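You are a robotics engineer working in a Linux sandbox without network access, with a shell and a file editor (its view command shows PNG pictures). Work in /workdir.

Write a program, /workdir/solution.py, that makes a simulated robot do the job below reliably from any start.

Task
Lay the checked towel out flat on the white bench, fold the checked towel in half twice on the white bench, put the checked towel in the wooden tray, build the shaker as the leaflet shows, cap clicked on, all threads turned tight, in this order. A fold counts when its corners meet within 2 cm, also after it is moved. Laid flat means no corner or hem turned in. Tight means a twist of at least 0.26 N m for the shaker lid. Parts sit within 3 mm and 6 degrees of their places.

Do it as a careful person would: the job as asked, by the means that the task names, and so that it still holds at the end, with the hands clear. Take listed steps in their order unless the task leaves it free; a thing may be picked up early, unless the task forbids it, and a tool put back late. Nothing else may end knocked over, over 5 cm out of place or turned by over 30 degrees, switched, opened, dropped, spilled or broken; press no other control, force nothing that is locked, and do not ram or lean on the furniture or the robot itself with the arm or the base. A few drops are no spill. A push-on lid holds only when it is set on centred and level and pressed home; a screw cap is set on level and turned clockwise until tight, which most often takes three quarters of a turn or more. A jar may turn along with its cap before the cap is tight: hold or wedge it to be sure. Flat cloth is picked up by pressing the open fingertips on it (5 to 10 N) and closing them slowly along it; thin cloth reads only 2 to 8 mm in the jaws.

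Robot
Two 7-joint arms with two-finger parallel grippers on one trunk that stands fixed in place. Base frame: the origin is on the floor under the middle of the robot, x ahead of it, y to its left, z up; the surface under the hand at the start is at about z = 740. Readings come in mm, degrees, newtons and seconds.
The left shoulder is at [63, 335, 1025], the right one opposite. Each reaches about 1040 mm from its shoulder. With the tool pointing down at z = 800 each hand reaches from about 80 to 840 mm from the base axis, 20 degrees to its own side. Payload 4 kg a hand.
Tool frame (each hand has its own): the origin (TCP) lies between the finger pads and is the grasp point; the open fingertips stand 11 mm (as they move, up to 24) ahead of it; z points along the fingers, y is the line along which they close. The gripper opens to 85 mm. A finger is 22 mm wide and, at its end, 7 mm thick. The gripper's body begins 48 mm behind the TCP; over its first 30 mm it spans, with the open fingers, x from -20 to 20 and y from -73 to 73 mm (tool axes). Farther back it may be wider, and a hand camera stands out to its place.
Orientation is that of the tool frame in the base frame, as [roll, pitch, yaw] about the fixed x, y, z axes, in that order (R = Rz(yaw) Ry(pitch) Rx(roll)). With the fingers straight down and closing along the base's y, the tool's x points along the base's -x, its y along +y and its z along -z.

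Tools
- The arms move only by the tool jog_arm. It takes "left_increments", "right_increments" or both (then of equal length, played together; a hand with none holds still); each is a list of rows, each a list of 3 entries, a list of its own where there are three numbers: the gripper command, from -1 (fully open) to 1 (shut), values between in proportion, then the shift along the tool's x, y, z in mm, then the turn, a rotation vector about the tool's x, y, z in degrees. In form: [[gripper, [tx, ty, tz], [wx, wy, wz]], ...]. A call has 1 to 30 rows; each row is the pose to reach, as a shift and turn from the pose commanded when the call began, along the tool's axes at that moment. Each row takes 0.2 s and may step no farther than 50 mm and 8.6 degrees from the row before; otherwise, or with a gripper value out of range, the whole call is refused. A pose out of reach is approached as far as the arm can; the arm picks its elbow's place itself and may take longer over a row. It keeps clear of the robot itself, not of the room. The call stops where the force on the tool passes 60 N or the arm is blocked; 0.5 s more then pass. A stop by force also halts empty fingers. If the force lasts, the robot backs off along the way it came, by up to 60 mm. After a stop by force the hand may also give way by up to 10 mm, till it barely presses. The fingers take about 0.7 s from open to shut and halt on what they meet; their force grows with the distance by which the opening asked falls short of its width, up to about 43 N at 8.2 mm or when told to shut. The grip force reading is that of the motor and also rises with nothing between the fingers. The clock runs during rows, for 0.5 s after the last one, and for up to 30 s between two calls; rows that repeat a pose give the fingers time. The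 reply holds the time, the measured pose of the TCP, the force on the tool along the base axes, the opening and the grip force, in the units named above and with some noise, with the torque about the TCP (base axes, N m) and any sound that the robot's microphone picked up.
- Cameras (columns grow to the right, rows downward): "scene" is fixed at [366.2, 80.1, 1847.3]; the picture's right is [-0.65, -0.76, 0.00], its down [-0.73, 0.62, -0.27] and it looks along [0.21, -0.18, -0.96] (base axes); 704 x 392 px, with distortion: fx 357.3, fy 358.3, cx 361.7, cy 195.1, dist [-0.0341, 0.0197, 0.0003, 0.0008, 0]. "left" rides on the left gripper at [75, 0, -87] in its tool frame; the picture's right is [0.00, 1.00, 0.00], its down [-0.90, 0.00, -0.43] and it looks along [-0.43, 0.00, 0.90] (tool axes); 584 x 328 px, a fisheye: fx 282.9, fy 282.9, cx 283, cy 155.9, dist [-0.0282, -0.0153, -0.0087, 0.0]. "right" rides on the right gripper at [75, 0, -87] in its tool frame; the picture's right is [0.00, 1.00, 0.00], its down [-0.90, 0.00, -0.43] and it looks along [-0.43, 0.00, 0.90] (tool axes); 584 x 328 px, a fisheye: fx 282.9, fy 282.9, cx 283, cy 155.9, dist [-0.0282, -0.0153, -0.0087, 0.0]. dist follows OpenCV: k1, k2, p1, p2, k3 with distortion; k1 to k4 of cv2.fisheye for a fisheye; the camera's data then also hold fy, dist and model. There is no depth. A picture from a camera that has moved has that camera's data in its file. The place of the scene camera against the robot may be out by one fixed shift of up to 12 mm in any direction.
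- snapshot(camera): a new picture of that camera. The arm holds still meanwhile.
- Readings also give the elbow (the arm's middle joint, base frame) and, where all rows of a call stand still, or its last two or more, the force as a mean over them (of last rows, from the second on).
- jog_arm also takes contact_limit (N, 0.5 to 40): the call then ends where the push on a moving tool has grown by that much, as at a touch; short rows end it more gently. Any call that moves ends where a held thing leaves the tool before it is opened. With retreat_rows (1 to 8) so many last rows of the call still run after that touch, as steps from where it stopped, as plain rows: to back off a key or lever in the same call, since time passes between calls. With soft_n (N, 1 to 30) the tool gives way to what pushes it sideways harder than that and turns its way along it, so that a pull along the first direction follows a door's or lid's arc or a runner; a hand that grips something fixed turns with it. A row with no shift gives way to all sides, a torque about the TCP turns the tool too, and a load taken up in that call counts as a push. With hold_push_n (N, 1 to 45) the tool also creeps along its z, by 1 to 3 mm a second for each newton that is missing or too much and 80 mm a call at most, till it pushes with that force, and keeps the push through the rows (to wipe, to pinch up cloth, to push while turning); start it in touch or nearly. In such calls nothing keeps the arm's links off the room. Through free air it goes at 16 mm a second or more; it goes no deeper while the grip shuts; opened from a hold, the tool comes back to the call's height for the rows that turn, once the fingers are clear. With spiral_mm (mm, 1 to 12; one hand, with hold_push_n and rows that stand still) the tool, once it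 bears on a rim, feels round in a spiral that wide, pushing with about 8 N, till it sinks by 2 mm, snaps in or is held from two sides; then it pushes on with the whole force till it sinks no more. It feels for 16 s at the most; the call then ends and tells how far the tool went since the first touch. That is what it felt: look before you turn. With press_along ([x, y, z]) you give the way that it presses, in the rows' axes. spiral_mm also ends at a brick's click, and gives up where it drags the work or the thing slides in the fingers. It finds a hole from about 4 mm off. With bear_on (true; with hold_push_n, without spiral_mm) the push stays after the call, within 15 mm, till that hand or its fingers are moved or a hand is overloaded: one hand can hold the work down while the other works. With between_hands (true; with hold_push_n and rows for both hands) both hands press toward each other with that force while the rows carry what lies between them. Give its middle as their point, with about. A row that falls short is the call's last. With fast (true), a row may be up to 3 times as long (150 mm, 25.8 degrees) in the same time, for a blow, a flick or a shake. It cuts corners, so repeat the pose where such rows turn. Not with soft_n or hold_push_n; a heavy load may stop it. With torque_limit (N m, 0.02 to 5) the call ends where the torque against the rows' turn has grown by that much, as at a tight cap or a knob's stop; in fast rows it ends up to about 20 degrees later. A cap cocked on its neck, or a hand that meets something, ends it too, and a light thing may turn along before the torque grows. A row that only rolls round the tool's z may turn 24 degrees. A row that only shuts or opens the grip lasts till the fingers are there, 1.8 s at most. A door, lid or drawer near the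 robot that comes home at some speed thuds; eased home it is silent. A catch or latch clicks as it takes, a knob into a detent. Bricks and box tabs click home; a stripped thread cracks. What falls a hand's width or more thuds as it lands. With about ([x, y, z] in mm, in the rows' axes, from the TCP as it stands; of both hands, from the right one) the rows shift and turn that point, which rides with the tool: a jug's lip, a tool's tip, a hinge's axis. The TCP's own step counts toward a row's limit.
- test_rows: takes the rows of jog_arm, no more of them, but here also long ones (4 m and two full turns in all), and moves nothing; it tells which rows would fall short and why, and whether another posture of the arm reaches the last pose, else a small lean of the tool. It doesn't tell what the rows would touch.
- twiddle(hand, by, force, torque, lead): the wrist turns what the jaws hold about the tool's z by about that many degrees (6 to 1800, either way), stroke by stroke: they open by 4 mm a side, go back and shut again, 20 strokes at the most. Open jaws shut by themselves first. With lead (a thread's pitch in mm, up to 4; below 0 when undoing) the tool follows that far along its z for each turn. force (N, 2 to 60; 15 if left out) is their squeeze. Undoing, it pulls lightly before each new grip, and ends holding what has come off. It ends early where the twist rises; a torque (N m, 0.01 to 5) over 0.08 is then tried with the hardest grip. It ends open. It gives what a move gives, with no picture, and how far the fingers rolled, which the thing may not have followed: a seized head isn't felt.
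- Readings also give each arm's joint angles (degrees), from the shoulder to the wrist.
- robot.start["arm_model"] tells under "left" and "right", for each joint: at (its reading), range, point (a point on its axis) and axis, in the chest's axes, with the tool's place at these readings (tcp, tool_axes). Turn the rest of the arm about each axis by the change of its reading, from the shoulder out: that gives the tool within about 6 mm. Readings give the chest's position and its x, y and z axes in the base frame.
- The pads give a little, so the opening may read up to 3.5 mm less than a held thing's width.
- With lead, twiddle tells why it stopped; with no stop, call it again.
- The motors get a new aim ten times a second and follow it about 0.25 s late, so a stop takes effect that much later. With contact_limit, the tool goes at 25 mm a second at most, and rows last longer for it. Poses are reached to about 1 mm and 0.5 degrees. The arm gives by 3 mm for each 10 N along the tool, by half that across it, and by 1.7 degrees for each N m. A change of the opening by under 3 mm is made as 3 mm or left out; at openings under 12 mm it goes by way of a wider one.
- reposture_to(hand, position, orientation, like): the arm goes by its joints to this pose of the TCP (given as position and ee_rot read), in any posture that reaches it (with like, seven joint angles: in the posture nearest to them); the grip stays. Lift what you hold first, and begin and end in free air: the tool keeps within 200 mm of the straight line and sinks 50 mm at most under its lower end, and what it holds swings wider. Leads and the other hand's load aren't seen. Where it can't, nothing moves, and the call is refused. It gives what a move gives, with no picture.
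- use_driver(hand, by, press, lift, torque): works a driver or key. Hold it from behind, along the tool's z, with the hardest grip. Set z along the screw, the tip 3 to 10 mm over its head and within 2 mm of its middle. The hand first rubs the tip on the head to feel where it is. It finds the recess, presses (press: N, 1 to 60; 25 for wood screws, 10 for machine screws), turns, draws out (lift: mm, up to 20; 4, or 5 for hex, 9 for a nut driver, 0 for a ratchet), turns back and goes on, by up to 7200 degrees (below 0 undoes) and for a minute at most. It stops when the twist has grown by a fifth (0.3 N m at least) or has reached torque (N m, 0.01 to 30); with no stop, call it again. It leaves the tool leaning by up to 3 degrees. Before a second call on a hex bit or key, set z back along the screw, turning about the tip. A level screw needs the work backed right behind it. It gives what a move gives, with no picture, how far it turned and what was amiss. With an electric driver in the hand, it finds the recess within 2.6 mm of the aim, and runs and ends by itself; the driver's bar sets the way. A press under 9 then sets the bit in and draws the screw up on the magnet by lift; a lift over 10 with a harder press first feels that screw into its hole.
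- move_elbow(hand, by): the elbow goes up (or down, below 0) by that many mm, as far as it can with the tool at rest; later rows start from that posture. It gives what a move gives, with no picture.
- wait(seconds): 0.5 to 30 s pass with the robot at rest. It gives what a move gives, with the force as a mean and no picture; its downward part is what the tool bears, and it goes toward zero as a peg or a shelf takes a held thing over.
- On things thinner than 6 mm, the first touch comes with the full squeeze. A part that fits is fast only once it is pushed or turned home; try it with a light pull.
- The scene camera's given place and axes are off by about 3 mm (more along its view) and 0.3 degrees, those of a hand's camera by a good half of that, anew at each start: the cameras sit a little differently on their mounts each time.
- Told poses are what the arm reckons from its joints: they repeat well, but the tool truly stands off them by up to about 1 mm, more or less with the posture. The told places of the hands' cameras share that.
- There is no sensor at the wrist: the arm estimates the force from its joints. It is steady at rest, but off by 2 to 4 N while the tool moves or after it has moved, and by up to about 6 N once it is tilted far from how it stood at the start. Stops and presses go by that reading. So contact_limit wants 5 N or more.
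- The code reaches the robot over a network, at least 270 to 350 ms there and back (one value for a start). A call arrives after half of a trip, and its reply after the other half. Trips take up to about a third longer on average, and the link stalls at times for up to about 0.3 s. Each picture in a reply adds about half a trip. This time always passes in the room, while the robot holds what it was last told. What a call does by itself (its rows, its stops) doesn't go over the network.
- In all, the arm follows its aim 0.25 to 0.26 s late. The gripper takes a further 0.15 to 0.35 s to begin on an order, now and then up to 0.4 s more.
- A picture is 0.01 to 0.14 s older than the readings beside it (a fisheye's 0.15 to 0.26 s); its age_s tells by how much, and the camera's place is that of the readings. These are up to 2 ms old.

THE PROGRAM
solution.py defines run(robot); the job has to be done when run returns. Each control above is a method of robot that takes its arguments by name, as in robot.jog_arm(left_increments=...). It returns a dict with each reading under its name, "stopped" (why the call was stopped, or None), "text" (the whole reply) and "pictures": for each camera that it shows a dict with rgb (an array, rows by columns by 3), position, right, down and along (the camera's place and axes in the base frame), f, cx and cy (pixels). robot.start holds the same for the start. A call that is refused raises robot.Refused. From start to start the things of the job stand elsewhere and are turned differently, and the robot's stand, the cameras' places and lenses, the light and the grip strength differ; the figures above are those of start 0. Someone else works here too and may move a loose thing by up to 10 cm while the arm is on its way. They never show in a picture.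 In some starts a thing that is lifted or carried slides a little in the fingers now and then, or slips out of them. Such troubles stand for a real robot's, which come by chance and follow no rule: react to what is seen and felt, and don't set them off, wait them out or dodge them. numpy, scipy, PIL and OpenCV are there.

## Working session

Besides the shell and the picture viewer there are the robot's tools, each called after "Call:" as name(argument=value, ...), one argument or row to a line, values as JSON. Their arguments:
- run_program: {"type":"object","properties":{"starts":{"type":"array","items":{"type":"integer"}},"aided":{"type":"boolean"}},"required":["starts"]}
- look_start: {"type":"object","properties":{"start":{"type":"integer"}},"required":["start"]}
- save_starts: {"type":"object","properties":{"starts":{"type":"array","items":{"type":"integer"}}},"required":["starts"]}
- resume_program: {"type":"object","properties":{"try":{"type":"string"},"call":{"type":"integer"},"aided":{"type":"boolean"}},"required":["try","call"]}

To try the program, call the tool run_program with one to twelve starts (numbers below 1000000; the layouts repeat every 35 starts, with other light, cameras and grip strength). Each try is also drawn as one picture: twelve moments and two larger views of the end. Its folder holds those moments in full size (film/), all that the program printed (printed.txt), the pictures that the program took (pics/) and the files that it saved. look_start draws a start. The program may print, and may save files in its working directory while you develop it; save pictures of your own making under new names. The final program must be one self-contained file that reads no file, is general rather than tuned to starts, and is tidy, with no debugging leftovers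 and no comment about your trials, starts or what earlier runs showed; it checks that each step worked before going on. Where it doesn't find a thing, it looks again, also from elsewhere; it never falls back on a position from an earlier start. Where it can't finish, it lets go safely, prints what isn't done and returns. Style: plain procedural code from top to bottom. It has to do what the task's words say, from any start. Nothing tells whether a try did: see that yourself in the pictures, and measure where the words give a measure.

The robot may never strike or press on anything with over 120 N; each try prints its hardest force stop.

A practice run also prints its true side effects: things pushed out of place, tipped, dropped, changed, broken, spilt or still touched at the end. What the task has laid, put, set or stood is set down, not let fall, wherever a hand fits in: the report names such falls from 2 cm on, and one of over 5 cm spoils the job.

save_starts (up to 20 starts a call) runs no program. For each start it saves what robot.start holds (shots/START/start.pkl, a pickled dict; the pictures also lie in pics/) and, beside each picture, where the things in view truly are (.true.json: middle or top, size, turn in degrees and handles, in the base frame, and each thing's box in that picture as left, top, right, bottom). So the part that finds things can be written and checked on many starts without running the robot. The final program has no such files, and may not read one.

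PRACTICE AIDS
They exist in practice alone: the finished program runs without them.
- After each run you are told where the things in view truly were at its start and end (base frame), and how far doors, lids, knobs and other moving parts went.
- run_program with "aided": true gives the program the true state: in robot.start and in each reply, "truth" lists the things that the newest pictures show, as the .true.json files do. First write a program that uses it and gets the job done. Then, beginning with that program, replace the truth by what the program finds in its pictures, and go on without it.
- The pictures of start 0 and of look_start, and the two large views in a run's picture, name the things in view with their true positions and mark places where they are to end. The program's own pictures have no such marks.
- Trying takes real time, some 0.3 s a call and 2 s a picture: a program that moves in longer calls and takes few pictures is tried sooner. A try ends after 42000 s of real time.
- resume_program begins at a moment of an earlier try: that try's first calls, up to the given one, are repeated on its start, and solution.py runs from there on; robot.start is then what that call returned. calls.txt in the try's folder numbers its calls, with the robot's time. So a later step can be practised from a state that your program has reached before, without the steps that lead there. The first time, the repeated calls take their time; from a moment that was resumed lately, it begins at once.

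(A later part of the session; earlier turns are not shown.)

Call:
run_program(
  starts=[1129,1132,1133,1134,1135,1136,1137,1138,1139,1140,1141,1142],
  aided=true,
)

```text
start 1129: the program ran to its end; ended at 553 s after 240 calls; force stops 0; side effects: none; picture: runs/052_start1129/film.png
truly, at the start (base frame, mm): checked towel middle [504.0, -220.0, 743.0], its own corners [[297.0, -57.0, 744.0], [536.0, -229.0, 743.0], [673.0, -398.0, 741.0], [438.0, -203.0, 742.0]], 57% lying open; white bench top [630.0, 110.0, 740.0], turned -90.0 degrees; linen tray top [483.0, 143.0, 746.0], turned -94.0 degrees; shaker bottle middle [601.0, -507.0, 823.0], turned 33.0 degrees; wire mixing ball middle [379.0, -415.0, 768.0], turned -90.0 degrees; strainer middle [469.0, -415.0, 767.0], turned -90.0 degrees; carry ring middle [468.0, -499.0, 752.0], turned -90.0 degrees; shaker lid middle [371.0, -499.0, 767.0], turned -90.0 degrees; spout cap middle [554.0, -415.0, 758.0], turned -90.0 degrees; grey draining board middle [469.0, -457.0, 746.0], turned -90.0 degrees; wooden tray middle [483.0, 143.0, 752.0], turned -94.0 degrees
truly, at the end (base frame, mm): checked towel middle [485.0, 133.0, 751.0], its own corners [[364.0, 90.0, 753.0], [368.0, 79.0, 747.0], [367.0, 76.0, 749.0], [367.0, 83.0, 750.0]], 27% lying open; white bench top [630.0, 110.0, 740.0], turned -90.0 degrees; linen tray top [483.0, 143.0, 746.0], turned -94.0 degrees; shaker bottle middle [532.0, -196.0, 815.0], turned 34.0 degrees; strainer middle [598.0, -303.0, 759.0], turned -165.0 degrees; carry ring middle [545.0, -194.0, 868.0], turned -78.0 degrees; shaker lid middle [371.0, -501.0, 767.0], turned -90.0 degrees; spout cap middle [554.0, -416.0, 758.0], turned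 -90.0 degrees; wooden tray middle [483.0, 143.0, 752.0], turned -94.0 degrees; shaker leaflet middle [831.0, -263.0, 873.0], turned -89.0 degrees; grey draining board middle [469.0, -458.0, 746.0], turned -90.0 degrees
EXC <run_path>.Trouble: the ring was not found

start 1132: the program ran to its end; ended at 592 s after 246 calls; force stops 0; side effects: none; picture: runs/052_start1132/film.png
truly, at the start (base frame, mm): checked towel middle [554.0, -120.0, 743.0], its own corners [[347.0, 43.0, 744.0], [586.0, -129.0, 743.0], [723.0, -298.0, 741.0], [488.0, -103.0, 742.0]], 57% lying open; white bench top [680.0, 210.0, 740.0], turned -90.0 degrees; linen tray top [601.0, 196.0, 746.0], turned -94.0 degrees; shaker bottle middle [692.0, -368.0, 815.0], turned -129.0 degrees; wire mixing ball middle [430.0, -367.0, 767.0], turned 108.0 degrees; strainer middle [517.0, -321.0, 767.0], turned -87.0 degrees; carry ring middle [567.0, -411.0, 752.0], turned 131.0 degrees; shaker lid middle [422.0, -444.0, 767.0], turned -91.0 degrees; spout cap middle [346.0, -375.0, 750.0], turned 140.0 degrees; wooden tray middle [601.0, 196.0, 752.0], turned -94.0 degrees; grey draining board middle [519.0, -363.0, 746.0], turned -87.0 degrees
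truly, at the end (base frame, mm): checked towel middle [597.0, 186.0, 750.0], its own corners [[480.0, 131.0, 752.0], [478.0, 137.0, 747.0], [480.0, 133.0, 748.0], [482.0, 125.0, 749.0]], 27% lying open; white bench top [680.0, 210.0, 740.0], turned -90.0 degrees; linen tray top [601.0, 200.0, 746.0], turned -94.0 degrees; shaker bottle middle [580.0, -102.0, 815.0], turned -130.0 degrees; carry ring middle [569.0, -109.0, 868.0], turned 124.0 degrees; shaker lid middle [580.0, -102.0, 893.0], turned -94.0 degrees; spout cap middle [580.0, -102.0, 906.0], turned 143.0 degrees; wooden tray middle [601.0, 200.0, 752.0], turned -94.0 degrees; shaker leaflet middle [889.0, -175.0, 873.0], turned -86.0 degrees; grey draining board middle [519.0, -363.0, 746.0], turned -87.0 degrees; pink t-shirt middle [521.0, 483.0, 773.0], its own corners (two of the hem, then the upper outer ends) [[516.0, 484.0, 768.0], [520.0, 457.0, 741.0], [539.0, 532.0, 741.0], [565.0, 384.0, 741.0]], the middle of its top edge [593.0, 473.0, 742.0], 18% lying open

start 1133: the program ran to its end; ended at 813 s after 342 calls; force stops 0; side effects: none; picture: runs/052_start1133/film.png
truly, at the start (base frame, mm): checked towel middle [504.0, -120.0, 743.0], its own corners [[297.0, 43.0, 744.0], [536.0, -129.0, 743.0], [673.0, -298.0, 741.0], [438.0, -103.0, 742.0]], 57% lying open; white bench top [630.0, 210.0, 740.0], turned -90.0 degrees; linen tray top [523.0, 216.0, 746.0], turned -93.0 degrees; shaker bottle middle [707.0, -437.0, 769.0], turned 82.0 degrees; wire mixing ball middle [370.0, -318.0, 768.0], turned -90.0 degrees; strainer middle [630.0, -366.0, 759.0], turned 91.0 degrees; carry ring middle [458.0, -402.0, 752.0], turned -90.0 degrees; shaker lid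 middle [362.0, -402.0, 767.0], turned -90.0 degrees; spout cap middle [296.0, -473.0, 750.0], turned -153.0 degrees; grey draining board middle [460.0, -360.0, 746.0], turned -90.0 degrees; wooden tray middle [523.0, 216.0, 752.0], turned -93.0 degrees
truly, at the end (base frame, mm): checked towel middle [526.0, 202.0, 751.0], its own corners [[410.0, 146.0, 755.0], [405.0, 152.0, 747.0], [409.0, 145.0, 749.0], [415.0, 138.0, 750.0]], 27% lying open; white bench top [630.0, 210.0, 740.0], turned -90.0 degrees; linen tray top [530.0, 208.0, 746.0], turned -94.0 degrees; shaker bottle middle [531.0, -100.0, 815.0], turned 59.0 degrees; strainer middle [531.0, -100.0, 887.0], turned 86.0 degrees; carry ring middle [543.0, -102.0, 868.0], turned -96.0 degrees; shaker lid middle [531.0, -100.0, 893.0], turned -94.0 degrees; spout cap middle [150.0, -86.0, 59.0], turned -97.0 degrees; wooden tray middle [530.0, 208.0, 752.0], turned -94.0 degrees; grey draining board middle [459.0, -357.0, 746.0], turned -91.0 degrees; shaker leaflet middle [840.0, -209.0, 873.0], turned -95.0 degrees
EXC <run_path>.Trouble: the cap was not heard to click

start 1134: the program ran to its end; ended at 757 s after 296 calls; force stops 0; side effects: none; picture: runs/052_start1134/film.png
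truly, at the start (base frame, mm): checked towel middle [504.0, -120.0, 743.0], its own corners [[297.0, 43.0, 744.0], [536.0, -129.0, 743.0], [673.0, -298.0, 741.0], [438.0, -103.0, 742.0]], 57% lying open; white bench top [630.0, 210.0, 740.0], turned -90.0 degrees; linen tray top [490.0, 222.0, 746.0], turned -84.0 degrees; shaker bottle middle [681.0, -453.0, 815.0], turned 141.0 degrees; wire mixing ball middle [370.0, -318.0, 768.0], turned -90.0 degrees; strainer middle [460.0, -318.0, 767.0], turned -90.0 degrees; carry ring middle [693.0, -360.0, 744.0], turned 85.0 degrees; shaker lid middle [309.0, -379.0, 764.0], turned -1.0 degrees; spout cap middle [363.0, -466.0, 750.0], turned 48.0 degrees; grey draining board middle [460.0, -360.0, 746.0], turned -90.0 degrees; wooden tray middle [490.0, 222.0, 752.0], turned -84.0 degrees
truly, at the end (base frame, mm): checked towel middle [486.0, 211.0, 750.0], its own corners [[378.0, 136.0, 754.0], [379.0, 138.0, 747.0], [381.0, 135.0, 748.0], [381.0, 131.0, 752.0]], 28% lying open; white bench top [630.0, 210.0, 740.0], turned -90.0 degrees; linen tray top [490.0, 222.0, 746.0], turned -84.0 degrees; shaker bottle middle [532.0, -98.0, 815.0], turned 103.0 degrees; carry ring middle [519.0, -97.0, 868.0], turned 86.0 degrees; shaker lid middle [532.0, -98.0, 893.0], turned -3.0 degrees; spout cap middle [532.0, -98.0, 906.0], turned -79.0 degrees; wooden tray middle [490.0, 222.0, 752.0], turned -84.0 degrees; grey draining board middle [460.0, -359.0, 746.0], turned -90.0 degrees; shaker leaflet middle [861.0, -235.0, 873.0], turned -88.0 degrees; pink t-shirt middle [471.0, 483.0, 773.0], its own corners (two of the hem, then the upper outer ends) [[466.0, 485.0, 768.0], [470.0, 457.0, 741.0], [489.0, 532.0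, 741.0], [515.0, 384.0, 741.0]], the middle of its top edge [543.0, 473.0, 742.0], 18% lying open

start 1135: the program ran to its end; ended at 672 s after 262 calls; force stops 0; side effects: none; picture: runs/052_start1135/film.png
truly, at the start (base frame, mm): checked towel middle [604.0, -170.0, 743.0], its own corners [[397.0, -7.0, 744.0], [636.0, -179.0, 743.0], [773.0, -348.0, 741.0], [538.0, -153.0, 742.0]], 57% lying open; white bench top [730.0, 160.0, 740.0], turned -90.0 degrees; linen tray top [640.0, 185.0, 746.0], turned -77.0 degrees; shaker bottle middle [650.0, -448.0, 823.0], turned -90.0 degrees; wire mixing ball middle [756.0, -411.0, 759.0], turned -92.0 degrees; strainer middle [560.0, -368.0, 767.0], turned -90.0 degrees; carry ring middle [558.0, -452.0, 752.0], turned -90.0 degrees; shaker lid middle [444.0, -499.0, 764.0], turned -94.0 degrees; spout cap middle [645.0, -368.0, 758.0], turned -90.0 degrees; grey draining board middle [560.0, -410.0, 746.0], turned -90.0 degrees; wooden tray middle [640.0, 185.0, 752.0], turned -77.0 degrees
truly, at the end (base frame, mm): checked towel middle [648.0, 174.0, 751.0], its own corners [[545.0, 94.0, 753.0], [554.0, 88.0, 747.0], [553.0, 86.0, 749.0], [549.0, 87.0, 750.0]], 27% lying open; white bench top [730.0, 160.0, 740.0], turned -90.0 degrees; linen tray top [640.0, 185.0, 746.0], turned -77.0 degrees; shaker bottle middle [580.0, -155.0, 815.0], turned -92.0 degrees; carry ring middle [594.0, -154.0, 868.0], turned -92.0 degrees; shaker lid middle [580.0, -155.0, 893.0], turned -96.0 degrees; spout cap middle [580.0, -155.0, 906.0], turned -90.0 degrees; wooden tray middle [640.0, 185.0, 752.0], turned -77.0 degrees; grey draining board middle [560.0, -410.0, 746.0], turned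 -90.0 degrees; shaker leaflet middle [936.0, -277.0, 873.0], turned -91.0 degrees; pink t-shirt middle [571.0, 433.0, 773.0], its own corners (two of the hem, then the upper outer ends) [[566.0, 434.0, 768.0], [570.0, 407.0, 741.0], [589.0, 482.0, 741.0], [615.0, 334.0, 741.0]], the middle of its top edge [643.0, 423.0, 742.0], 18% lying open

start 1136: the program ran to its end; ended at 689 s after 280 calls; force stops 0; side effects: none; picture: runs/052_start1136/film.png
truly, at the start (base frame, mm): checked towel middle [554.0, -170.0, 743.0], its own corners [[347.0, -7.0, 744.0], [586.0, -179.0, 743.0], [723.0, -348.0, 741.0], [488.0, -153.0, 742.0]], 57% lying open; white bench top [680.0, 160.0, 740.0], turned -90.0 degrees; linen tray top [559.0, 119.0, 746.0], turned -88.0 degrees; shaker bottle middle [635.0, -469.0, 823.0], turned -106.0 degrees; wire mixing ball middle [419.0, -368.0, 768.0], turned -89.0 degrees; strainer middle [509.0, -367.0, 767.0], turned -89.0 degrees; carry ring middle [509.0, -451.0, 752.0], turned -89.0 degrees; shaker lid middle [367.0, -493.0, 763.0], turned -11.0 degrees; spout cap middle [658.0, -406.0, 754.0], turned 91.0 degrees; grey draining board middle [510.0, -409.0, 746.0], turned -89.0 degrees; wooden tray middle [559.0, 119.0, 752.0], turned -88.0 degrees
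truly, at the end (base frame, mm): checked towel middle [559.0, 147.0, 750.0], its own corners [[447.0, 83.0, 752.0], [452.0, 77.0, 747.0], [450.0, 76.0, 749.0], [450.0, 71.0, 750.0]], 27% lying open; white bench top [680.0, 160.0, 740.0], turned -90.0 degrees; linen tray top [558.0, 156.0, 746.0], turned -88.0 degrees; shaker bottle middle [582.0, -151.0, 815.0], turned -104.0 degrees; carry ring middle [595.0, -151.0, 868.0], turned -88.0 degrees; shaker lid middle [582.0, -151.0, 893.0], turned -18.0 degrees; spout cap middle [582.0, -151.0, 906.0], turned 90.0 degrees; wooden tray middle [558.0, 156.0, 752.0], turned -88.0 degrees; grey draining board middle [509.0, -409.0, 746.0], turned -89.0 degrees; shaker leaflet middle [883.0, -284.0, 873.0], turned -90.0 degrees; pink t-shirt middle [521.0, 433.0, 773.0], its own corners (two of the hem, then the upper outer ends) [[516.0, 435.0, 768.0], [520.0, 407.0, 741.0], [539.0, 482.0, 741.0], [565.0, 334.0, 741.0]], the middle of its top edge [593.0, 423.0, 742.0], 18% lying open

start 1137: the program ran to its end; ended at 638 s after 247 calls; force stops 0; side effects: none; picture: runs/052_start1137/film.png
truly, at the start (base frame, mm): checked towel middle [454.0, -220.0, 743.0], its own corners [[247.0, -57.0, 744.0], [486.0, -229.0, 743.0], [623.0, -398.0, 741.0], [388.0, -203.0, 742.0]], 57% lying open; white bench top [580.0, 110.0, 740.0], turned -90.0 degrees; linen tray top [469.0, 130.0, 746.0], turned -78.0 degrees; shaker bottle middle [495.0, -505.0, 823.0], turned -90.0 degrees; wire mixing ball middle [315.0, -424.0, 768.0], turned -90.0 degrees; strainer middle [596.0, -502.0, 759.0], turned -90.0 degrees; carry ring middle [404.0, -509.0, 752.0], turned -90.0 degrees; shaker lid middle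 [307.0, -508.0, 767.0], turned -90.0 degrees; spout cap middle [628.0, -425.0, 750.0], turned -145.0 degrees; grey draining board middle [405.0, -467.0, 746.0], turned -90.0 degrees; wooden tray middle [469.0, 130.0, 752.0], turned -78.0 degrees; shaker leaflet middle [785.0, -276.0, 873.0], turned -92.0 degrees
truly, at the end (base frame, mm): checked towel middle [470.0, 119.0, 752.0], its own corners [[369.0, 35.0, 752.0], [382.0, 39.0, 747.0], [373.0, 33.0, 748.0], [373.0, 32.0, 750.0]], 27% lying open; white bench top [580.0, 110.0, 740.0], turned -90.0 degrees; linen tray top [469.0, 130.0, 746.0], turned -78.0 degrees; shaker bottle middle [481.0, -201.0, 815.0], turned -92.0 degrees; carry ring middle [495.0, -201.0, 868.0], turned -93.0 degrees; shaker lid middle [481.0, -201.0, 893.0], turned -98.0 degrees; spout cap middle [481.0, -201.0, 906.0], turned -144.0 degrees; wooden tray middle [469.0, 130.0, 752.0], turned -78.0 degrees; shaker leaflet middle [785.0, -276.0, 873.0], turned -92.0 degrees; grey draining board middle [405.0, -466.0, 746.0], turned -90.0 degrees; pink t-shirt middle [421.0, 383.0, 773.0], its own corners (two of the hem, then the upper outer ends) [[416.0, 385.0, 768.0], [420.0, 357.0, 741.0], [439.0, 432.0, 741.0], [465.0, 284.0, 741.0]], the middle of its top edge [493.0, 373.0, 742.0], 18% lying open

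start 1138: the program ran to its end; ended at 707 s after 274 calls; force stops 0; side effects: none; picture: runs/052_start1138/film.png
truly, at the start (base frame, mm): checked towel middle [604.0, -70.0, 743.0], its own corners [[397.0, 93.0, 744.0], [636.0, -79.0, 743.0], [773.0, -248.0, 741.0], [538.0, -53.0, 742.0]], 57% lying open; white bench top [730.0, 260.0, 740.0], turned -90.0 degrees; linen tray top [584.0, 286.0, 746.0], turned -75.0 degrees; shaker bottle middle [748.0, -337.0, 815.0], turned -87.0 degrees; wire mixing ball middle [468.0, -169.0, 759.0], turned 126.0 degrees; strainer middle [562.0, -279.0, 767.0], turned -90.0 degrees; carry ring middle [591.0, -378.0, 752.0], turned -31.0 degrees; shaker lid middle [451.0, -410.0, 764.0], turned 130.0 degrees; spout cap middle [647.0, -280.0, 758.0], turned -90.0 degrees; wooden tray middle [584.0, 286.0, 752.0], turned -75.0 degrees; grey draining board middle [562.0, -321.0, 746.0], turned -90.0 degrees
truly, at the end (base frame, mm): checked towel middle [584.0, 280.0, 751.0], its own corners [[488.0, 195.0, 752.0], [492.0, 189.0, 747.0], [494.0, 187.0, 748.0], [491.0, 189.0, 752.0]], 27% lying open; white bench top [730.0, 260.0, 740.0], turned -90.0 degrees; linen tray top [584.0, 286.0, 746.0], turned -75.0 degrees; shaker bottle middle [581.0, -45.0, 815.0], turned -98.0 degrees; carry ring middle [587.0, -33.0, 868.0], turned -28.0 degrees; shaker lid middle [581.0, -45.0, 893.0], turned 114.0 degrees; spout cap middle [581.0, -45.0, 906.0], turned -90.0 degrees; wooden tray middle [584.0, 286.0, 752.0], turned -75.0 degrees; grey draining board middle [562.0, -321.0, 746.0], turned -90.0 degrees; shaker leaflet middle [938.0, -146.0, 873.0], turned -88.0 degrees; pink t-shirt middle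 [571.0, 533.0, 773.0], its own corners (two of the hem, then the upper outer ends) [[566.0, 535.0, 768.0], [570.0, 507.0, 741.0], [589.0, 582.0, 741.0], [615.0, 434.0, 741.0]], the middle of its top edge [643.0, 523.0, 742.0], 18% lying open

start 1139: the program ran to its end; ended at 658 s after 265 calls; force stops 0; side effects: none; picture: runs/052_start1139/film.png
truly, at the start (base frame, mm): checked towel middle [554.0, -170.0, 743.0], its own corners [[347.0, -7.0, 744.0], [586.0, -179.0, 743.0], [723.0, -348.0, 741.0], [488.0, -153.0, 742.0]], 57% lying open; white bench top [680.0, 160.0, 740.0], turned -90.0 degrees; linen tray top [593.0, 160.0, 746.0], turned -98.0 degrees; shaker bottle middle [600.0, -448.0, 823.0], turned -90.0 degrees; wire mixing ball middle [391.0, -287.0, 759.0], turned -95.0 degrees; strainer middle [499.0, -430.0, 767.0], turned 33.0 degrees; carry ring middle [707.0, -427.0, 744.0], turned -93.0 degrees; shaker lid middle [412.0, -452.0, 767.0], turned -90.0 degrees; spout cap middle [595.0, -368.0, 758.0], turned -90.0 degrees; grey draining board middle [510.0, -410.0, 746.0], turned -90.0 degrees; wooden tray middle [593.0, 160.0, 752.0], turned -98.0 degrees
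truly, at the end (base frame, mm): checked towel middle [594.0, 155.0, 750.0], its own corners [[469.0, 118.0, 752.0], [478.0, 106.0, 747.0], [476.0, 106.0, 749.0], [472.0, 106.0, 750.0]], 27% lying open; white bench top [680.0, 160.0, 740.0], turned -90.0 degrees; linen tray top [593.0, 160.0, 746.0], turned -98.0 degrees; shaker bottle middle [581.0, -148.0, 815.0], turned -91.0 degrees; carry ring middle [593.0, -143.0, 868.0], turned -66.0 degrees; shaker lid middle [581.0, -148.0, 893.0], turned -95.0 degrees; spout cap middle [581.0, -148.0, 906.0], turned -87.0 degrees; wooden tray middle [593.0, 160.0, 752.0], turned -98.0 degrees; shaker leaflet middle [887.0, -215.0, 873.0], turned -95.0 degrees; grey draining board middle [510.0, -410.0, 746.0], turned -90.0 degrees; pink t-shirt middle [521.0, 433.0, 773.0], its own corners (two of the hem, then the upper outer ends) [[516.0, 435.0, 768.0], [520.0, 407.0, 741.0], [539.0, 482.0, 741.0], [565.0, 334.0, 741.0]], the middle of its top edge [593.0, 423.0, 742.0], 18% lying open

start 1140: the program ran to its end; ended at 647 s after 266 calls; force stops 0; side effects: none; picture: runs/052_start1140/film.png
truly, at the start (base frame, mm): checked towel middle [454.0, -170.0, 743.0], its own corners [[247.0, -7.0, 744.0], [486.0, -179.0, 743.0], [623.0, -348.0, 741.0], [388.0, -153.0, 742.0]], 57% lying open; white bench top [580.0, 160.0, 740.0], turned -90.0 degrees; linen tray top [465.0, 153.0, 746.0], turned -93.0 degrees; shaker bottle middle [637.0, -453.0, 815.0], turned 126.0 degrees; wire mixing ball middle [359.0, -403.0, 767.0], turned -75.0 degrees; strainer middle [398.0, -375.0, 767.0], turned -94.0 degrees; carry ring middle [390.0, -458.0, 752.0], turned -94.0 degrees; shaker lid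 middle [245.0, -492.0, 763.0], turned 131.0 degrees; spout cap middle [268.0, -394.0, 758.0], turned 14.0 degrees; grey draining board middle [395.0, -416.0, 746.0], turned -94.0 degrees; wooden tray middle [465.0, 153.0, 752.0], turned -93.0 degrees
truly, at the end (base frame, mm): checked towel middle [465.0, 141.0, 751.0], its own corners [[344.0, 92.0, 753.0], [354.0, 84.0, 747.0], [354.0, 79.0, 749.0], [345.0, 83.0, 750.0]], 27% lying open; white bench top [580.0, 160.0, 740.0], turned -90.0 degrees; linen tray top [465.0, 153.0, 746.0], turned -93.0 degrees; shaker bottle middle [483.0, -155.0, 815.0], turned 127.0 degrees; carry ring middle [494.0, -148.0, 868.0], turned -57.0 degrees; shaker lid middle [483.0, -155.0, 893.0], turned 118.0 degrees; spout cap middle [483.0, -155.0, 906.0], turned 10.0 degrees; wooden tray middle [465.0, 153.0, 752.0], turned -93.0 degrees; shaker leaflet middle [782.0, -170.0, 873.0], turned -90.0 degrees; grey draining board middle [395.0, -433.0, 746.0], turned -94.0 degrees; pink t-shirt middle [421.0, 433.0, 773.0], its own corners (two of the hem, then the upper outer ends) [[416.0, 435.0, 768.0], [420.0, 407.0, 741.0], [439.0, 482.0, 741.0], [465.0, 334.0, 741.0]], the middle of its top edge [493.0, 423.0, 742.0], 18% lying open

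start 1141: the program ran to its end; ended at 616 s after 250 calls; force stops 0; side effects: none; picture: runs/052_start1141/film.png
truly, at the start (base frame, mm): checked towel middle [554.0, -170.0, 743.0], its own corners [[347.0, -7.0, 744.0], [586.0, -179.0, 743.0], [723.0, -348.0, 741.0], [488.0, -153.0, 742.0]], 57% lying open; white bench top [680.0, 160.0, 740.0], turned -90.0 degrees; linen tray top [576.0, 113.0, 746.0], turned -93.0 degrees; shaker bottle middle [696.0, -445.0, 815.0], turned -160.0 degrees; wire mixing ball middle [454.0, -475.0, 767.0], turned 165.0 degrees; strainer middle [489.0, -384.0, 767.0], turned -89.0 degrees; carry ring middle [381.0, -471.0, 752.0], turned -3.0 degrees; shaker lid middle [591.0, -458.0, 767.0], turned -96.0 degrees; spout cap middle [517.0, -518.0, 754.0], turned -173.0 degrees; wooden tray middle [576.0, 113.0, 752.0], turned -93.0 degrees; grey draining board middle [490.0, -426.0, 746.0], turned -89.0 degrees
truly, at the end (base frame, mm): checked towel middle [582.0, 143.0, 751.0], its own corners [[464.0, 95.0, 754.0], [465.0, 90.0, 747.0], [465.0, 87.0, 749.0], [466.0, 89.0, 752.0]], 27% lying open; white bench top [680.0, 160.0, 740.0], turned -90.0 degrees; linen tray top [578.0, 153.0, 746.0], turned -93.0 degrees; shaker bottle middle [581.0, -150.0, 815.0], turned -160.0 degrees; carry ring middle [593.0, -144.0, 868.0], turned -64.0 degrees; shaker lid middle [581.0, -150.0, 893.0], turned -103.0 degrees; spout cap middle [581.0, -150.0, 906.0], turned -180.0 degrees; wooden tray middle [578.0, 153.0, 752.0], turned -93.0 degrees; shaker leaflet middle [882.0, -268.0, 873.0], turned -98.0 degrees; grey draining board middle [490.0, -425.0, 746.0], turned -89.0 degrees; pink t-shirt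 middle [521.0, 433.0, 773.0], its own corners (two of the hem, then the upper outer ends) [[516.0, 434.0, 768.0], [520.0, 407.0, 741.0], [539.0, 482.0, 741.0], [565.0, 334.0, 741.0]], the middle of its top edge [593.0, 423.0, 742.0], 18% lying open

start 1142: the program ran to its end; ended at 695 s after 266 calls; force stops 0; side effects: none; picture: runs/052_start1142/film.png
truly, at the start (base frame, mm): checked towel middle [562.0, -138.0, 743.0], its own corners [[353.0, 22.0, 744.0], [594.0, -147.0, 743.0], [734.0, -314.0, 741.0], [496.0, -122.0, 742.0]], 58% lying open; white bench top [680.0, 160.0, 740.0], turned -90.0 degrees; linen tray top [575.0, 164.0, 746.0], turned -91.0 degrees; shaker bottle middle [600.0, -448.0, 823.0], turned -90.0 degrees; wire mixing ball middle [420.0, -368.0, 768.0], turned -90.0 degrees; strainer middle [705.0, -407.0, 759.0], turned 55.0 degrees; carry ring middle [508.0, -452.0, 752.0], turned -90.0 degrees; shaker lid middle [389.0, -451.0, 767.0], turned -157.0 degrees; spout cap middle [474.0, -383.0, 758.0], turned -126.0 degrees; grey draining board middle [510.0, -410.0, 746.0], turned -90.0 degrees; wooden tray middle [575.0, 164.0, 752.0], turned -91.0 degrees
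truly, at the end (base frame, mm): checked towel middle [575.0, 178.0, 751.0], its own corners [[457.0, 123.0, 752.0], [459.0, 117.0, 747.0], [466.0, 111.0, 749.0], [464.0, 116.0, 750.0]], 27% lying open; white bench top [680.0, 160.0, 740.0], turned -90.0 degrees; linen tray top [576.0, 186.0, 746.0], turned -91.0 degrees; shaker bottle middle [581.0, -118.0, 815.0], turned -90.0 degrees; carry ring middle [594.0, -116.0, 868.0], turned -79.0 degrees; shaker lid middle [581.0, -118.0, 893.0], turned -161.0 degrees; spout cap middle [581.0, -118.0, 906.0], turned -125.0 degrees; wooden tray middle [576.0, 186.0, 752.0], turned -91.0 degrees; grey draining board middle [510.0, -410.0, 746.0], turned -90.0 degrees; shaker leaflet middle [916.0, -253.0, 873.0], turned -90.0 degrees; pink t-shirt middle [521.0, 433.0, 773.0], its own corners (two of the hem, then the upper outer ends) [[516.0, 435.0, 768.0], [520.0, 407.0, 741.0], [539.0, 482.0, 741.0], [565.0, 334.0, 741.0]], the middle of its top edge [593.0, 423.0, 742.0], 18% lying open
```

```bash
cd /workdir; awk '/STEP shaker/,0' runs/052_start1129/log.txt | grep -v '   LF\|   TR\|   TW' | grep -v 'snap' | grep -v 'AT \(lid\|cap\|ball\)' | cut -c1-175 | sed 's/ q \[.*\] el \[[^]]*\]//' | awk '/got strainer/{f=1} f' | head -130
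```

```text
    >> got strainer 9.2
    >> work [ 530.3 -197.3]
181 t 432.2 r [530.0, -196.6, 970.6] [180, 0, 50] F [1.1, -0.2, -1.3] gap 9.2 24.6 fit/bring 
182 t 438.0 r [529.7, -197.3, 919.0] [180, 0, 50] F [1.7, -0.1, -0.3] gap 9.2 24.5 seat/sink stopped in row 25 (right hand):
    >> seat strainer 871.6 [0.1 0.4]
   AT bottle [531.0, -197.0, 815.0] 0 34.0 [740.0, 890.0]
   AT strainer [531.0, -196.0, 888.0] 0 -87.0 [868.0, 907.0]
   AT ring [467.0, -500.0, 752.0] 0 -90.0 [748.0, 756.0]
184 t 440.0 r [529.8, -197.3, 918.9] [180, 0, 50] F [1.8, -0.2, -0.5] gap 16.0 0.1 set_on/jaws 
185 t 441.3 r [530.3, -197.2, 970.3] [180, 0, 50] F [1.3, -0.5, -1.2] gap 16.0 0.1 fit/rise 
    >> work [ 530.2 -197.3]
186 t 444.8 r [530.3, -197.1, 1040.6] [-180, 0, 0] F [1.3, -0.7, -0.7] gap 16.0 0.1 fly/swing 
187 t 446.4 r [530.6, -196.9, 1039.5] [-180, 0, 0] F [0.8, -0.6, -0.5] gap 85.3 0.1 true_up_camera/fly 
   AT bottle [531.0, -197.0, 815.0] 0 34.0 [740.0, 890.0]
   AT strainer [531.0, -196.0, 888.0] 0 -87.0 [868.0, 907.0]
   AT ring [467.0, -500.0, 752.0] 0 -90.0 [748.0, 756.0]
    >> bias [ 2.9 -0.1] 1.7
189 t 450.0 r [455.4, -500.3, 970.1] [-180, 0, 0] F [1.2, -2.2, -0.2] gap 85.3 0.0 fly/swing 
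190 t 451.1 r [455.7, -500.8, 929.6] [-180, 0, 0] F [2.6, 0.9, -1.0] gap 85.3 0.0 locate/fly 
   AT bottle [531.0, -197.0, 815.0] 0 34.0 [740.0, 890.0]
   AT strainer [531.0, -196.0, 888.0] 0 -120.0 [868.0, 907.0]
   AT ring [467.0, -500.0, 752.0] 0 -90.0 [748.0, 756.0]
    >> close ring [ 451.6 -501.5] 2.7
192 t 453.3 r [452.1, -502.2, 810.5] [180, 0, 0] F [1.7, -0.5, -1.2] gap 80.2 0.0 fit/grasp 
193 t 459.0 r [452.5, -502.1, 760.5] [-180, 0, 0] F [1.2, -0.2, 2.4] gap 80.2 0.0 grasp/sink stopped in row 24 (right hand
    >> touch ring 0 True 748.1
194 t 460.2 r [451.6, -501.3, 767.3] [180, 0, 0] F [0.7, -0.5, -1.0] gap 80.2 0.2 fit/grasp 
195 t 462.5 r [451.7, -501.3, 767.6] [180, 0, 0] F [0.8, -0.4, -0.9] gap 59.8 24.5 grasp/jaws 
    >> got ring 59.8
    >> work [ 530.3 -197.3]
196 t 467.6 r [529.8, -196.1, 943.0] [180, 0, 0] F [0.6, -1.4, -0.5] gap 59.8 24.6 fit/bring 
197 t 472.0 r [529.9, -197.4, 906.8] [180, 0, 0] F [0.1, 0.0, -1.2] gap 59.8 24.4 seat/hook_on 
    >> hooked [0.1, 0.0, -1.2]
198 t 473.6 r [529.7, -197.1, 905.0] [180, 0, 0] F [0.2, -0.8, -1.9] gap 59.8 24.3 seat/sink stopped in row 4 (right hand):
    >> seat ring 885.5 [-0.7  0. ]
   AT bottle [532.0, -197.0, 815.0] 0 34.0 [740.0, 890.0]
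   AT strainer [532.0, -198.0, 888.0] 0 -119.0 [868.0, 907.0]
   AT ring [545.0, -197.0, 883.0] 10 -90.0 [871.0, 895.0]
200 t 475.5 r [530.5, -197.8, 949.5] [180, 0, 0] F [1.6, -1.0, -1.6] gap 59.8 25.3 fit/rise 
201 t 479.0 r [640.5, -291.4, 779.6] [180, 0, 0] F [1.6, -0.3, -2.7] gap 59.8 24.2 set_down/bring 
202 t 481.6 r [640.5, -291.3, 763.6] [180, 0, 0] F [1.4, 0.8, -0.1] gap 59.8 24.3 set_down/sink stopped in row 9 (right hand)
203 t 483.1 r [640.5, -291.2, 763.6] [180, 0, 0] F [1.6, 1.0, -0.8] gap 79.9 0.0 set_down/jaws 
204 t 485.1 r [640.2, -291.5, 930.6] [180, 0, 0] F [2.5, 0.2, -2.1] gap 79.9 0.0 set_down/rise 
205 t 486.7 r [640.5, -292.1, 929.6] [180, 0, 0] F [2.3, 1.1, -0.5] gap 84.7 0.0 locate/fly 
   AT bottle [532.0, -197.0, 815.0] 0 34.0 [740.0, 890.0]
   AT strainer [532.0, -198.0, 888.0] 0 -119.0 [868.0, 907.0]
   AT ring [657.0, -291.0, 744.0] 0 -90.0 [740.0, 748.0]
    >> close ring [ 643.8 -292. ] 2.2
207 t 488.9 r [644.3, -291.6, 810.3] [-180, 0, 0] F [3.1, 0.7, -1.4] gap 79.9 0.0 fit/grasp 
208 t 495.0 r [644.9, -291.6, 753.0] [-180, 0, 0] F [2.0, 1.2, -0.9] gap 79.9 0.1 grasp/sink stopped in row 26 (right hand): 
    >> touch ring 0 True 740.6
209 t 496.3 r [644.1, -292.0, 760.2] [-180, 0, 0] F [0.3, 1.1, -0.5] gap 79.9 0.1 fit/grasp 
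210 t 498.5 r [644.1, -291.9, 760.2] [-180, 0, 0] F [0.3, 1.2, -0.6] gap 59.8 24.9 grasp/jaws 
    >> got ring 59.8
    >> work [ 531.5 -197.1]
211 t 502.0 r [530.6, -197.3, 943.2] [-180, 0, 0] F [1.4, 0.9, -2.4] gap 59.8 24.1 fit/bring 
212 t 506.4 r [533.1, -195.4, 916.3] [-180, 2, 0] F [0.2, 1.9, 0.2] gap 23.1 0.9 seat/hook_on stopped in row 16 (right hand
213 t 507.7 r [533.7, -196.8, 914.9] [180, 0, 0] F [-1.3, -3.1, 16.8] gap 9.2 25.1 seat/hook_on 
    >> hooked [-1.3, -3.1, 16.8]
214 t 509.8 r [533.4, -196.7, 907.0] [180, 0, 0] F [1.0, -0.7, -1.3] gap 9.2 24.6 seat/sink stopped in row 6 (right hand): 
    >> seat ring 887.4 [1.6 0.2]
   AT bottle [531.0, -197.0, 815.0] 0 34.0 [740.0, 890.0]
   AT strainer [531.0, -197.0, 888.0] 0 -120.0 [868.0, 907.0]
   AT ring [544.0, -194.0, 874.0] 8 -79.0 [864.0, 884.0]
216 t 511.8 r [533.0, -196.8, 950.3] [-180, 0, 0] F [1.6, -1.4, -0.4] gap 9.2 25.2 fit/rise 
217 t 515.3 r [642.2, -291.7, 780.1] [-180, 0, 0] F [0.8, -0.6, -1.4] gap 9.2 24.7 set_down/bring 
    >> SLIPPED ring
218 t 517.6 r [641.8, -291.7, 971.1] [-180, 0, 0] F [1.8, -1.6, -1.0] gap 9.2 24.6 bring/rise 
219 t 519.3 r [642.1, -291.7, 929.1] [180, 0, 0] F [2.5, 0.1, -1.4] gap 85.3 0.1 locate/fly 
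    !! heard: thud
   AT bottle [532.0, -196.0, 815.0] 0 34.0 [740.0, 890.0]
   AT strainer [598.0, -303.0, 759.0] 0 -165.0 [740.0, 779.0]
   AT ring [544.0, -194.0, 874.0] 8 -79.0 [864.0, 884.0]
    >> close ring [ 716.9 -257.2] 0.0
221 t 521.0 r [642.5, -292.0, 969.5] [180, 0, 0] F [0.5, 0.0, -1.7] gap 85.3 0.1 survey/fly 
222 t 523.8 r [439.6, -417.5, 1010.5] [-180, 0, 0] F [2.1, 0.0, -1.2] gap 85.3 0.1 fly/swing 
223 t 524.9 r [440.6, -417.4, 1010.2] [180, 0, 0] F [2.0, 0.1, -0.8] gap 85.3 0.0 survey/fly 
   AT bottle [532.0, -196.0, 815.0] 0 34.0 [740.0, 890.0]
   AT strainer [598.0, -303.0, 759.0] 0 -165.0 [740.0, 779.0]
   AT ring [544.0, -194.0, 874.0] 8 -79.0 [864.0, 884.0]
225 t 527.6 r [570.5, -457.4, 1009.6] [-180, -20, 0] F [0.8, 1.1, -0.8] gap 85.3 0.1 fly/swing 
226 t 528.6 r [570.3, -457.8, 1011.2] [180, -20, 0] F [0.9, 0.4, -1.4] gap 85.3 0.1 survey/fly 
   AT bottle [532.0, -196.0, 815.0] 0 34.0 [740.0, 890.0]
   AT strainer [598.0, -303.0, 759.0] 0 -165.0 [740.0, 779.0]
   AT ring [544.0, -194.0, 874.0] 8 -79.0 [864.0, 884.0]
    >> seen ring [ 307. -152.] 0.0
    >> seen lid [ 371. -502.] 1.9
    >> seen cap [ 554. -416.] 2.0
228 t 532.5 r [409.9, -264.2, 1010.0] [-180, 0, 0] F [1.9, -0.4, -2.0] gap 85.3 0.0 fly/swing 
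229 t 533.6 r [410.8, -264.3, 1010.2] [180, 0, 0] F [1.5, -0.5, -1.4] gap 85.3 0.1 survey/fly 
   AT bottle [532.0, -196.0, 815.0] 0 34.0 [740.0, 890.0]
   AT strainer [598.0, -303.0, 759.0] 0 -165.0 [740.0, 779.0]
   AT ring [544.0, -194.0, 874.0] 8 -79.0 [864.0, 884.0]
    >> seen ring [ 307. -152.] 0.0
    >> seen lid [ 371. -502.] 1.9
    >> seen cap [ 554. -416.] 2.0
231 t 537.4 r [600.4, -284.8, 1009.6] [180, -10, 0] F [1.0, 0.0, -1.5] gap 85.3 0.1 fly/swing 
232 t 538.4 r [600.1, -283.4, 1011.1] [-180, -10, 0] F [0.5, 1.4, -0.6] gap 85.3 0.1 survey/fly 
   AT bottle [532.0, -196.0, 815.0] 0 34.0 [740.0, 890.0]
   AT strainer [598.0, -303.0, 759.0] 0 -165.0 [740.0, 779.0]
   AT ring [544.0, -194.0, 874.0] 8 -79.0 [864.0, 884.0]
    >> seen ring [ 488. -218.] 0.4
    >> seen lid [ 371. -502.] 1.9
    >> seen cap [ 554. -416.] 2.0
234 t 543.5 r [370.1, -524.4, 1009.8] [180, 0, 0] F [1.8, 0.5, -1.4] gap 85.3 0.0 fly/swing 
235 t 544.5 r [370.4, -524.4, 1010.2] [180, 0, 0] F [1.4, 0.3, -1.4] gap 85.3 0.2 survey/fly 
   AT bottle [532.0, -196.0, 815.0] 0 34.0 [740.0, 890.0]
   AT strainer [598.0, -303.0, 759.0] 0 -165.0 [740.0, 779.0]
   AT ring [544.0, -194.0, 874.0] 8 -79.0 [864.0, 884.0]
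    >> seen ring [ 488. -218.] 0.4
    >> seen lid [ 371. -501.] 2.0
    >> seen cap [ 554. -416.] 2.0
    !! EXC Traceback (most recent call last):
  File "solution.py", line 1925, in dev_run
    cap_trial() if v.get("CAPS") else trial_run(v) if v.get("ring") or v.get("lid") else build_shaker()
                                                                                         ~~~~~~~~~~~~^^
  File "solution.py", line 1724, in build_shaker
    fit("ring", set_on)
    ~~~^^^^^^^^^^^^^^^^
  File "solution.py", line 1617, in fit
    grip = grasp(name)
  File "solution.py", line 1348, in grasp
    pic, centre, things = locate(name), loose[name], obstacles(name, "ring" if name == "ball" else None)
                          ~~~~~~^^^^^^
  File "solution.py", line 1301, in locate
    survey(name)
    ~~~~~~^^^^^^
  File "solution.py", line 1294, in survey
    raise Trouble(f"the {wanted} was not found")
<run_path>.Trouble: the ring was not found
```

```bash
cd /workdir && awk '/STEP shaker/,0' runs/052_start1133/log.txt | grep -v '   LF\|   TR\|   TW' | grep -v 'snap' | grep -v 'AT \(ring\|strainer\|ball\|bottle\)' | cut -c1-195 | sed 's/ q \[.*\] el \[[^]]*\]//' | awk '/close cap/{f=1} f' | head -150
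```

```text
    >> close cap [ 295.  -473.8] 2.0
    >> cap pose 0.78 27.0 31.5 90 1.02
275 t 686.2 r [294.2, -473.5, 818.6] [-180, 1, 0] F [-0.9, 0.7, 1.7] gap 48.4 0.0 fit/grasp 
276 t 692.2 r [294.4, -474.3, 761.1] [-180, 1, 0] F [-0.7, -0.2, 0.8] gap 48.4 0.1 grasp/sink stopped in row 26 (right hand): the force on the
    >> touch cap 0 True 740.2
277 t 693.4 r [295.8, -473.6, 769.0] [-180, 1, 0] F [-0.2, 1.2, -0.1] gap 48.4 0.1 fit/grasp 
278 t 695.0 r [295.8, -473.6, 769.1] [-180, 1, 0] F [-0.1, 1.3, 0.1] gap 26.4 34.7 grasp/jaws 
    >> got cap 26.4
279 t 700.6 r [642.3, -195.6, 791.8] [-180, 1, 0] F [-0.5, -0.3, 0.2] gap 26.4 34.6 set_down/bring 
280 t 703.8 r [642.7, -195.3, 769.2] [-180, 1, 0] F [-1.5, -0.3, 0.2] gap 26.4 34.6 set_down/sink stopped in row 12 (right hand): the force on t
281 t 705.2 r [642.8, -195.3, 769.1] [-180, 1, 0] F [-1.4, -0.2, -0.1] gap 48.8 0.2 set_down/jaws 
282 t 707.2 r [641.9, -195.9, 930.2] [-180, 1, 0] F [-2.2, -0.2, 1.4] gap 48.8 0.1 set_down/rise 
283 t 708.7 r [641.6, -194.8, 930.1] [-180, 0, 0] F [-1.4, 0.4, -0.5] gap 85.2 0.1 locate/fly 
   AT lid [533.0, -101.0, 893.0] 1 -93.0 [874.0, 913.0]
   AT cap [642.0, -195.0, 750.0] 0 -153.0 [740.0, 760.0]
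    >> close cap [ 640.6 -195.5] 2.0
    >> cap pose 0.78 26.0 28.5 90 1.04
285 t 710.7 r [641.5, -195.5, 819.9] [-180, 0, 0] F [0.1, -0.3, 0.1] gap 48.4 0.0 fit/grasp 
286 t 716.8 r [640.8, -195.9, 761.4] [-180, 0, 0] F [-0.9, 0.4, 1.5] gap 48.4 0.1 grasp/sink stopped in row 26 (right hand): the force on the to
    >> touch cap 0 True 740.5
287 t 718.0 r [641.6, -195.2, 770.0] [-180, 0, 0] F [-1.1, 0.3, -0.2] gap 48.4 0.0 fit/grasp 
288 t 719.9 r [641.0, -194.8, 769.9] [180, 0, 0] F [0.3, 1.4, 0.5] gap 26.8 34.6 grasp/jaws 
    >> got cap 26.8
    >> work [532.3 -99.6]
289 t 723.3 r [533.0, -99.2, 953.5] [180, 0, 0] F [-0.2, 1.5, 0.6] gap 27.1 22.8 fit/bring 
290 t 726.6 r [533.7, -98.9, 932.5] [180, 0, 0] F [-0.1, 0.9, 0.9] gap 27.1 23.3 seat/sink stopped in row 12 (right hand): the force on the too
    >> seat cap 903.1 [ 1.  -0.1]
   AT lid [533.0, -100.0, 893.0] 1 -93.0 [874.0, 913.0]
   AT cap [534.0, -99.0, 959.0] 6 -141.0 [948.0, 971.0]
292 t 729.9 r [534.2, -97.4, 931.5] [-179, -1, 0] F [-8.7, -2.6, 44.6] gap 27.6 23.0 click_on/bear 
   AT lid [534.0, -99.0, 893.0] 1 -93.0 [874.0, 913.0]
   AT cap [535.0, -98.0, 958.0] 5 -141.0 [947.0, 970.0]
294 t 732.7 r [534.9, -97.7, 932.4] [-179, -1, 0] F [-0.6, 0.1, 0.6] gap 40.0 0.0 click_on/jaws 
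295 t 733.9 r [532.0, -100.6, 930.7] [-180, 0, 0] F [-0.3, 1.5, -0.7] gap 40.0 0.1 click_on/press_cap 
    !! heard: thud
296 t 735.1 r [533.0, -99.9, 960.1] [-180, 0, 0] F [-0.2, 0.1, 0.0] gap 40.0 0.1 click_on/press_cap 
297 t 736.7 r [533.1, -99.9, 959.8] [-180, 0, 0] F [0.0, 0.0, -0.1] gap 0.0 26.8 press_cap/jaws 
298 t 740.1 r [533.5, -99.6, 936.4] [-180, 0, 0] F [-0.6, -0.5, 0.7] gap 0.0 25.0 press_cap/sink stopped in row 12 (right hand): the force on t
299 t 741.9 r [533.6, -99.1, 936.3] [-180, 0, 0] F [-2.7, -1.4, 9.4] gap 0.0 25.4 click_on/press_cap 
300 t 743.7 r [533.8, -98.9, 935.8] [-180, -1, 0] F [-6.4, -2.3, 28.3] gap 0.0 24.6 click_on/press_cap 
301 t 745.5 r [533.4, -99.0, 935.7] [-179, -1, 0] F [-7.3, -3.4, 38.3] gap 0.0 25.3 click_on/press_cap 
302 t 747.4 r [533.1, -99.2, 935.8] [-179, -1, 0] F [-7.2, -3.4, 45.4] gap 0.0 25.2 click_on/press_cap 
303 t 749.2 r [532.9, -99.3, 935.7] [-179, -1, 0] F [-7.5, -3.7, 48.3] gap 0.0 24.9 click_on/press_cap 
304 t 751.0 r [532.6, -99.5, 935.6] [-179, -2, 0] F [-7.9, -3.2, 49.3] gap 0.0 25.2 click_on/press_cap 
305 t 752.8 r [532.1, -99.0, 935.3] [-179, -2, 0] F [-7.0, -2.7, 53.3] gap 0.0 25.3 click_on/press_cap 
306 t 754.7 r [532.2, -99.0, 935.3] [-179, -2, 0] F [-5.8, -2.6, 52.5] gap 0.0 25.1 click_on/press_cap 
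   AT lid [532.0, -100.0, 893.0] 0 -93.0 [874.0, 912.0]
   AT cap [150.0, -86.0, 59.0] 90 -97.0 [44.0, 75.0]
308 t 757.6 r [528.7, -101.7, 940.6] [-180, 0, 0] F [-0.1, 0.9, 0.2] gap 0.0 27.6 click_on/press_cap 
309 t 758.8 r [533.7, -99.5, 960.4] [-180, 0, 0] F [-1.0, 0.5, -0.6] gap 0.0 27.0 click_on/press_cap 
310 t 759.8 r [533.6, -99.4, 959.9] [-180, 0, 0] F [-1.1, 0.3, -0.5] gap 0.0 26.8 click_on/press_cap 
311 t 760.9 r [533.6, -99.4, 960.0] [-180, 0, 0] F [-1.1, 0.4, -0.3] gap 0.0 27.4 press_cap/jaws 
312 t 764.3 r [533.2, -99.2, 936.4] [180, 0, 0] F [0.2, 0.5, 0.7] gap 0.0 24.7 press_cap/sink stopped in row 12 (right hand): the force on the 
313 t 766.1 r [533.1, -99.0, 936.2] [-180, 0, 0] F [-2.3, -1.0, 9.0] gap 0.0 25.4 click_on/press_cap 
314 t 768.0 r [533.0, -98.7, 936.1] [-180, -1, 0] F [-5.3, -2.9, 27.1] gap 0.0 25.3 click_on/press_cap 
315 t 769.8 r [533.2, -98.6, 935.9] [-179, -1, 0] F [-8.1, -3.5, 39.7] gap 0.0 24.9 click_on/press_cap 
316 t 771.6 r [533.2, -98.9, 935.8] [-179, -1, 0] F [-9.2, -3.1, 45.9] gap 0.0 25.0 click_on/press_cap 
317 t 773.4 r [532.5, -99.1, 935.8] [-179, -1, 0] F [-8.4, -2.8, 48.0] gap 0.0 24.8 click_on/press_cap 
318 t 775.2 r [532.0, -99.2, 935.4] [-179, -2, 0] F [-8.3, -3.4, 48.9] gap 0.0 24.9 click_on/press_cap 
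319 t 777.0 r [532.0, -99.1, 935.4] [-179, -2, 0] F [-8.3, -3.3, 52.7] gap 0.0 25.2 click_on/press_cap 
320 t 778.8 r [532.0, -99.0, 935.4] [-179, -2, 0] F [-6.5, -2.8, 53.5] gap 0.0 24.9 click_on/press_cap 
   AT lid [532.0, -100.0, 893.0] 0 -93.0 [874.0, 912.0]
   AT cap [150.0, -86.0, 59.0] 90 -97.0 [44.0, 75.0]
322 t 781.7 r [528.1, -101.4, 940.2] [-180, 0, 0] F [-1.1, -0.6, 0.2] gap 0.0 26.4 click_on/press_cap 
323 t 783.0 r [532.6, -99.8, 960.6] [-180, 0, 0] F [-1.7, 0.0, 0.4] gap 0.0 27.5 click_on/press_cap 
324 t 784.0 r [533.6, -100.2, 960.2] [-180, 0, 0] F [-1.9, -0.2, 1.2] gap 0.0 26.9 click_on/press_cap 
325 t 785.0 r [533.9, -99.3, 960.2] [-180, 0, 0] F [-1.8, 0.8, 1.3] gap 0.0 27.1 press_cap/jaws 
326 t 788.5 r [534.5, -99.1, 936.4] [-180, 0, 0] F [-0.7, 0.4, 1.0] gap 0.0 24.2 press_cap/sink stopped in row 12 (right hand): the force on th
327 t 790.5 r [534.5, -99.0, 936.2] [-180, 0, 0] F [-3.2, 0.1, 9.3] gap 0.0 24.7 click_on/press_cap 
328 t 792.3 r [534.3, -98.3, 935.9] [-180, 0, 0] F [-6.0, -3.1, 27.2] gap 0.0 25.3 click_on/press_cap 
329 t 794.1 r [534.2, -98.5, 935.8] [-180, -1, 0] F [-8.0, -3.5, 39.7] gap 0.0 24.8 click_on/press_cap 
330 t 795.9 r [533.8, -98.4, 935.7] [-179, -1, 0] F [-7.4, -4.3, 44.8] gap 0.0 24.9 click_on/press_cap 
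331 t 797.7 r [533.5, -98.6, 935.8] [-179, -1, 0] F [-7.3, -3.1, 49.0] gap 0.0 24.3 click_on/press_cap 
332 t 799.5 r [533.4, -98.7, 935.7] [-179, -1, 0] F [-7.5, -3.0, 50.6] gap 0.0 24.7 click_on/press_cap 
333 t 801.4 r [533.0, -98.8, 935.6] [-179, -1, 0] F [-7.1, -3.2, 52.2] gap 0.0 25.1 click_on/press_cap 
334 t 803.2 r [533.1, -98.7, 935.7] [-179, -1, 0] F [-6.0, -3.0, 54.0] gap 0.0 25.2 click_on/press_cap 
   AT lid [532.0, -100.0, 893.0] 0 -94.0 [874.0, 912.0]
   AT cap [150.0, -86.0, 59.0] 90 -97.0 [44.0, 75.0]
336 t 806.1 r [528.7, -101.4, 940.8] [180, 0, 0] F [-0.7, 0.3, -1.3] gap 0.0 27.0 click_on/press_cap 
    !! EXC Traceback (most recent call last):
  File "solution.py", line 1925, in dev_run
    cap_trial() if v.get("CAPS") else trial_run(v) if v.get("ring") or v.get("lid") else build_shaker()
                                                                                         ~~~~~~~~~~~~^^
  File "solution.py", line 1726, in build_shaker
    fit("cap", click_on)
    ~~~^^^^^^^^^^^^^^^^^
  File "solution.py", line 1623, in fit
    if finish(name, grip):
       ~~~~~~^^^^^^^^^^^^
  File "solution.py", line 1705, in click_on
    raise Trouble("the cap was not heard to click")
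<run_path>.Trouble: the cap was not heard to click

337 t 807.5 r [528.6, -101.4, 940.8] [180, 0, 0] F [-0.8, 0.1, -1.1] gap 24.8 0.1 let_go_safely/jaws 
338 t 809.3 r [528.3, -101.3, 1040.5] [180, 0, 0] F [-0.9, 0.3, 0.1] gap 24.8 0.1 dev_run/let_go_safely 
339 t 810.7 l [530.7, -93.0, 803.7] [-179, 60, 96] F [-0.3, 1.2, -0.5] gap 82.3 0.1 let_go_safely/jaws 
340 t 812.5 l [525.6, -31.5, 868.0] [-179, 60, 96] F [-1.5, 0.1, 0.0] gap 82.8 0.0 dev_run/let_go_safely 
```

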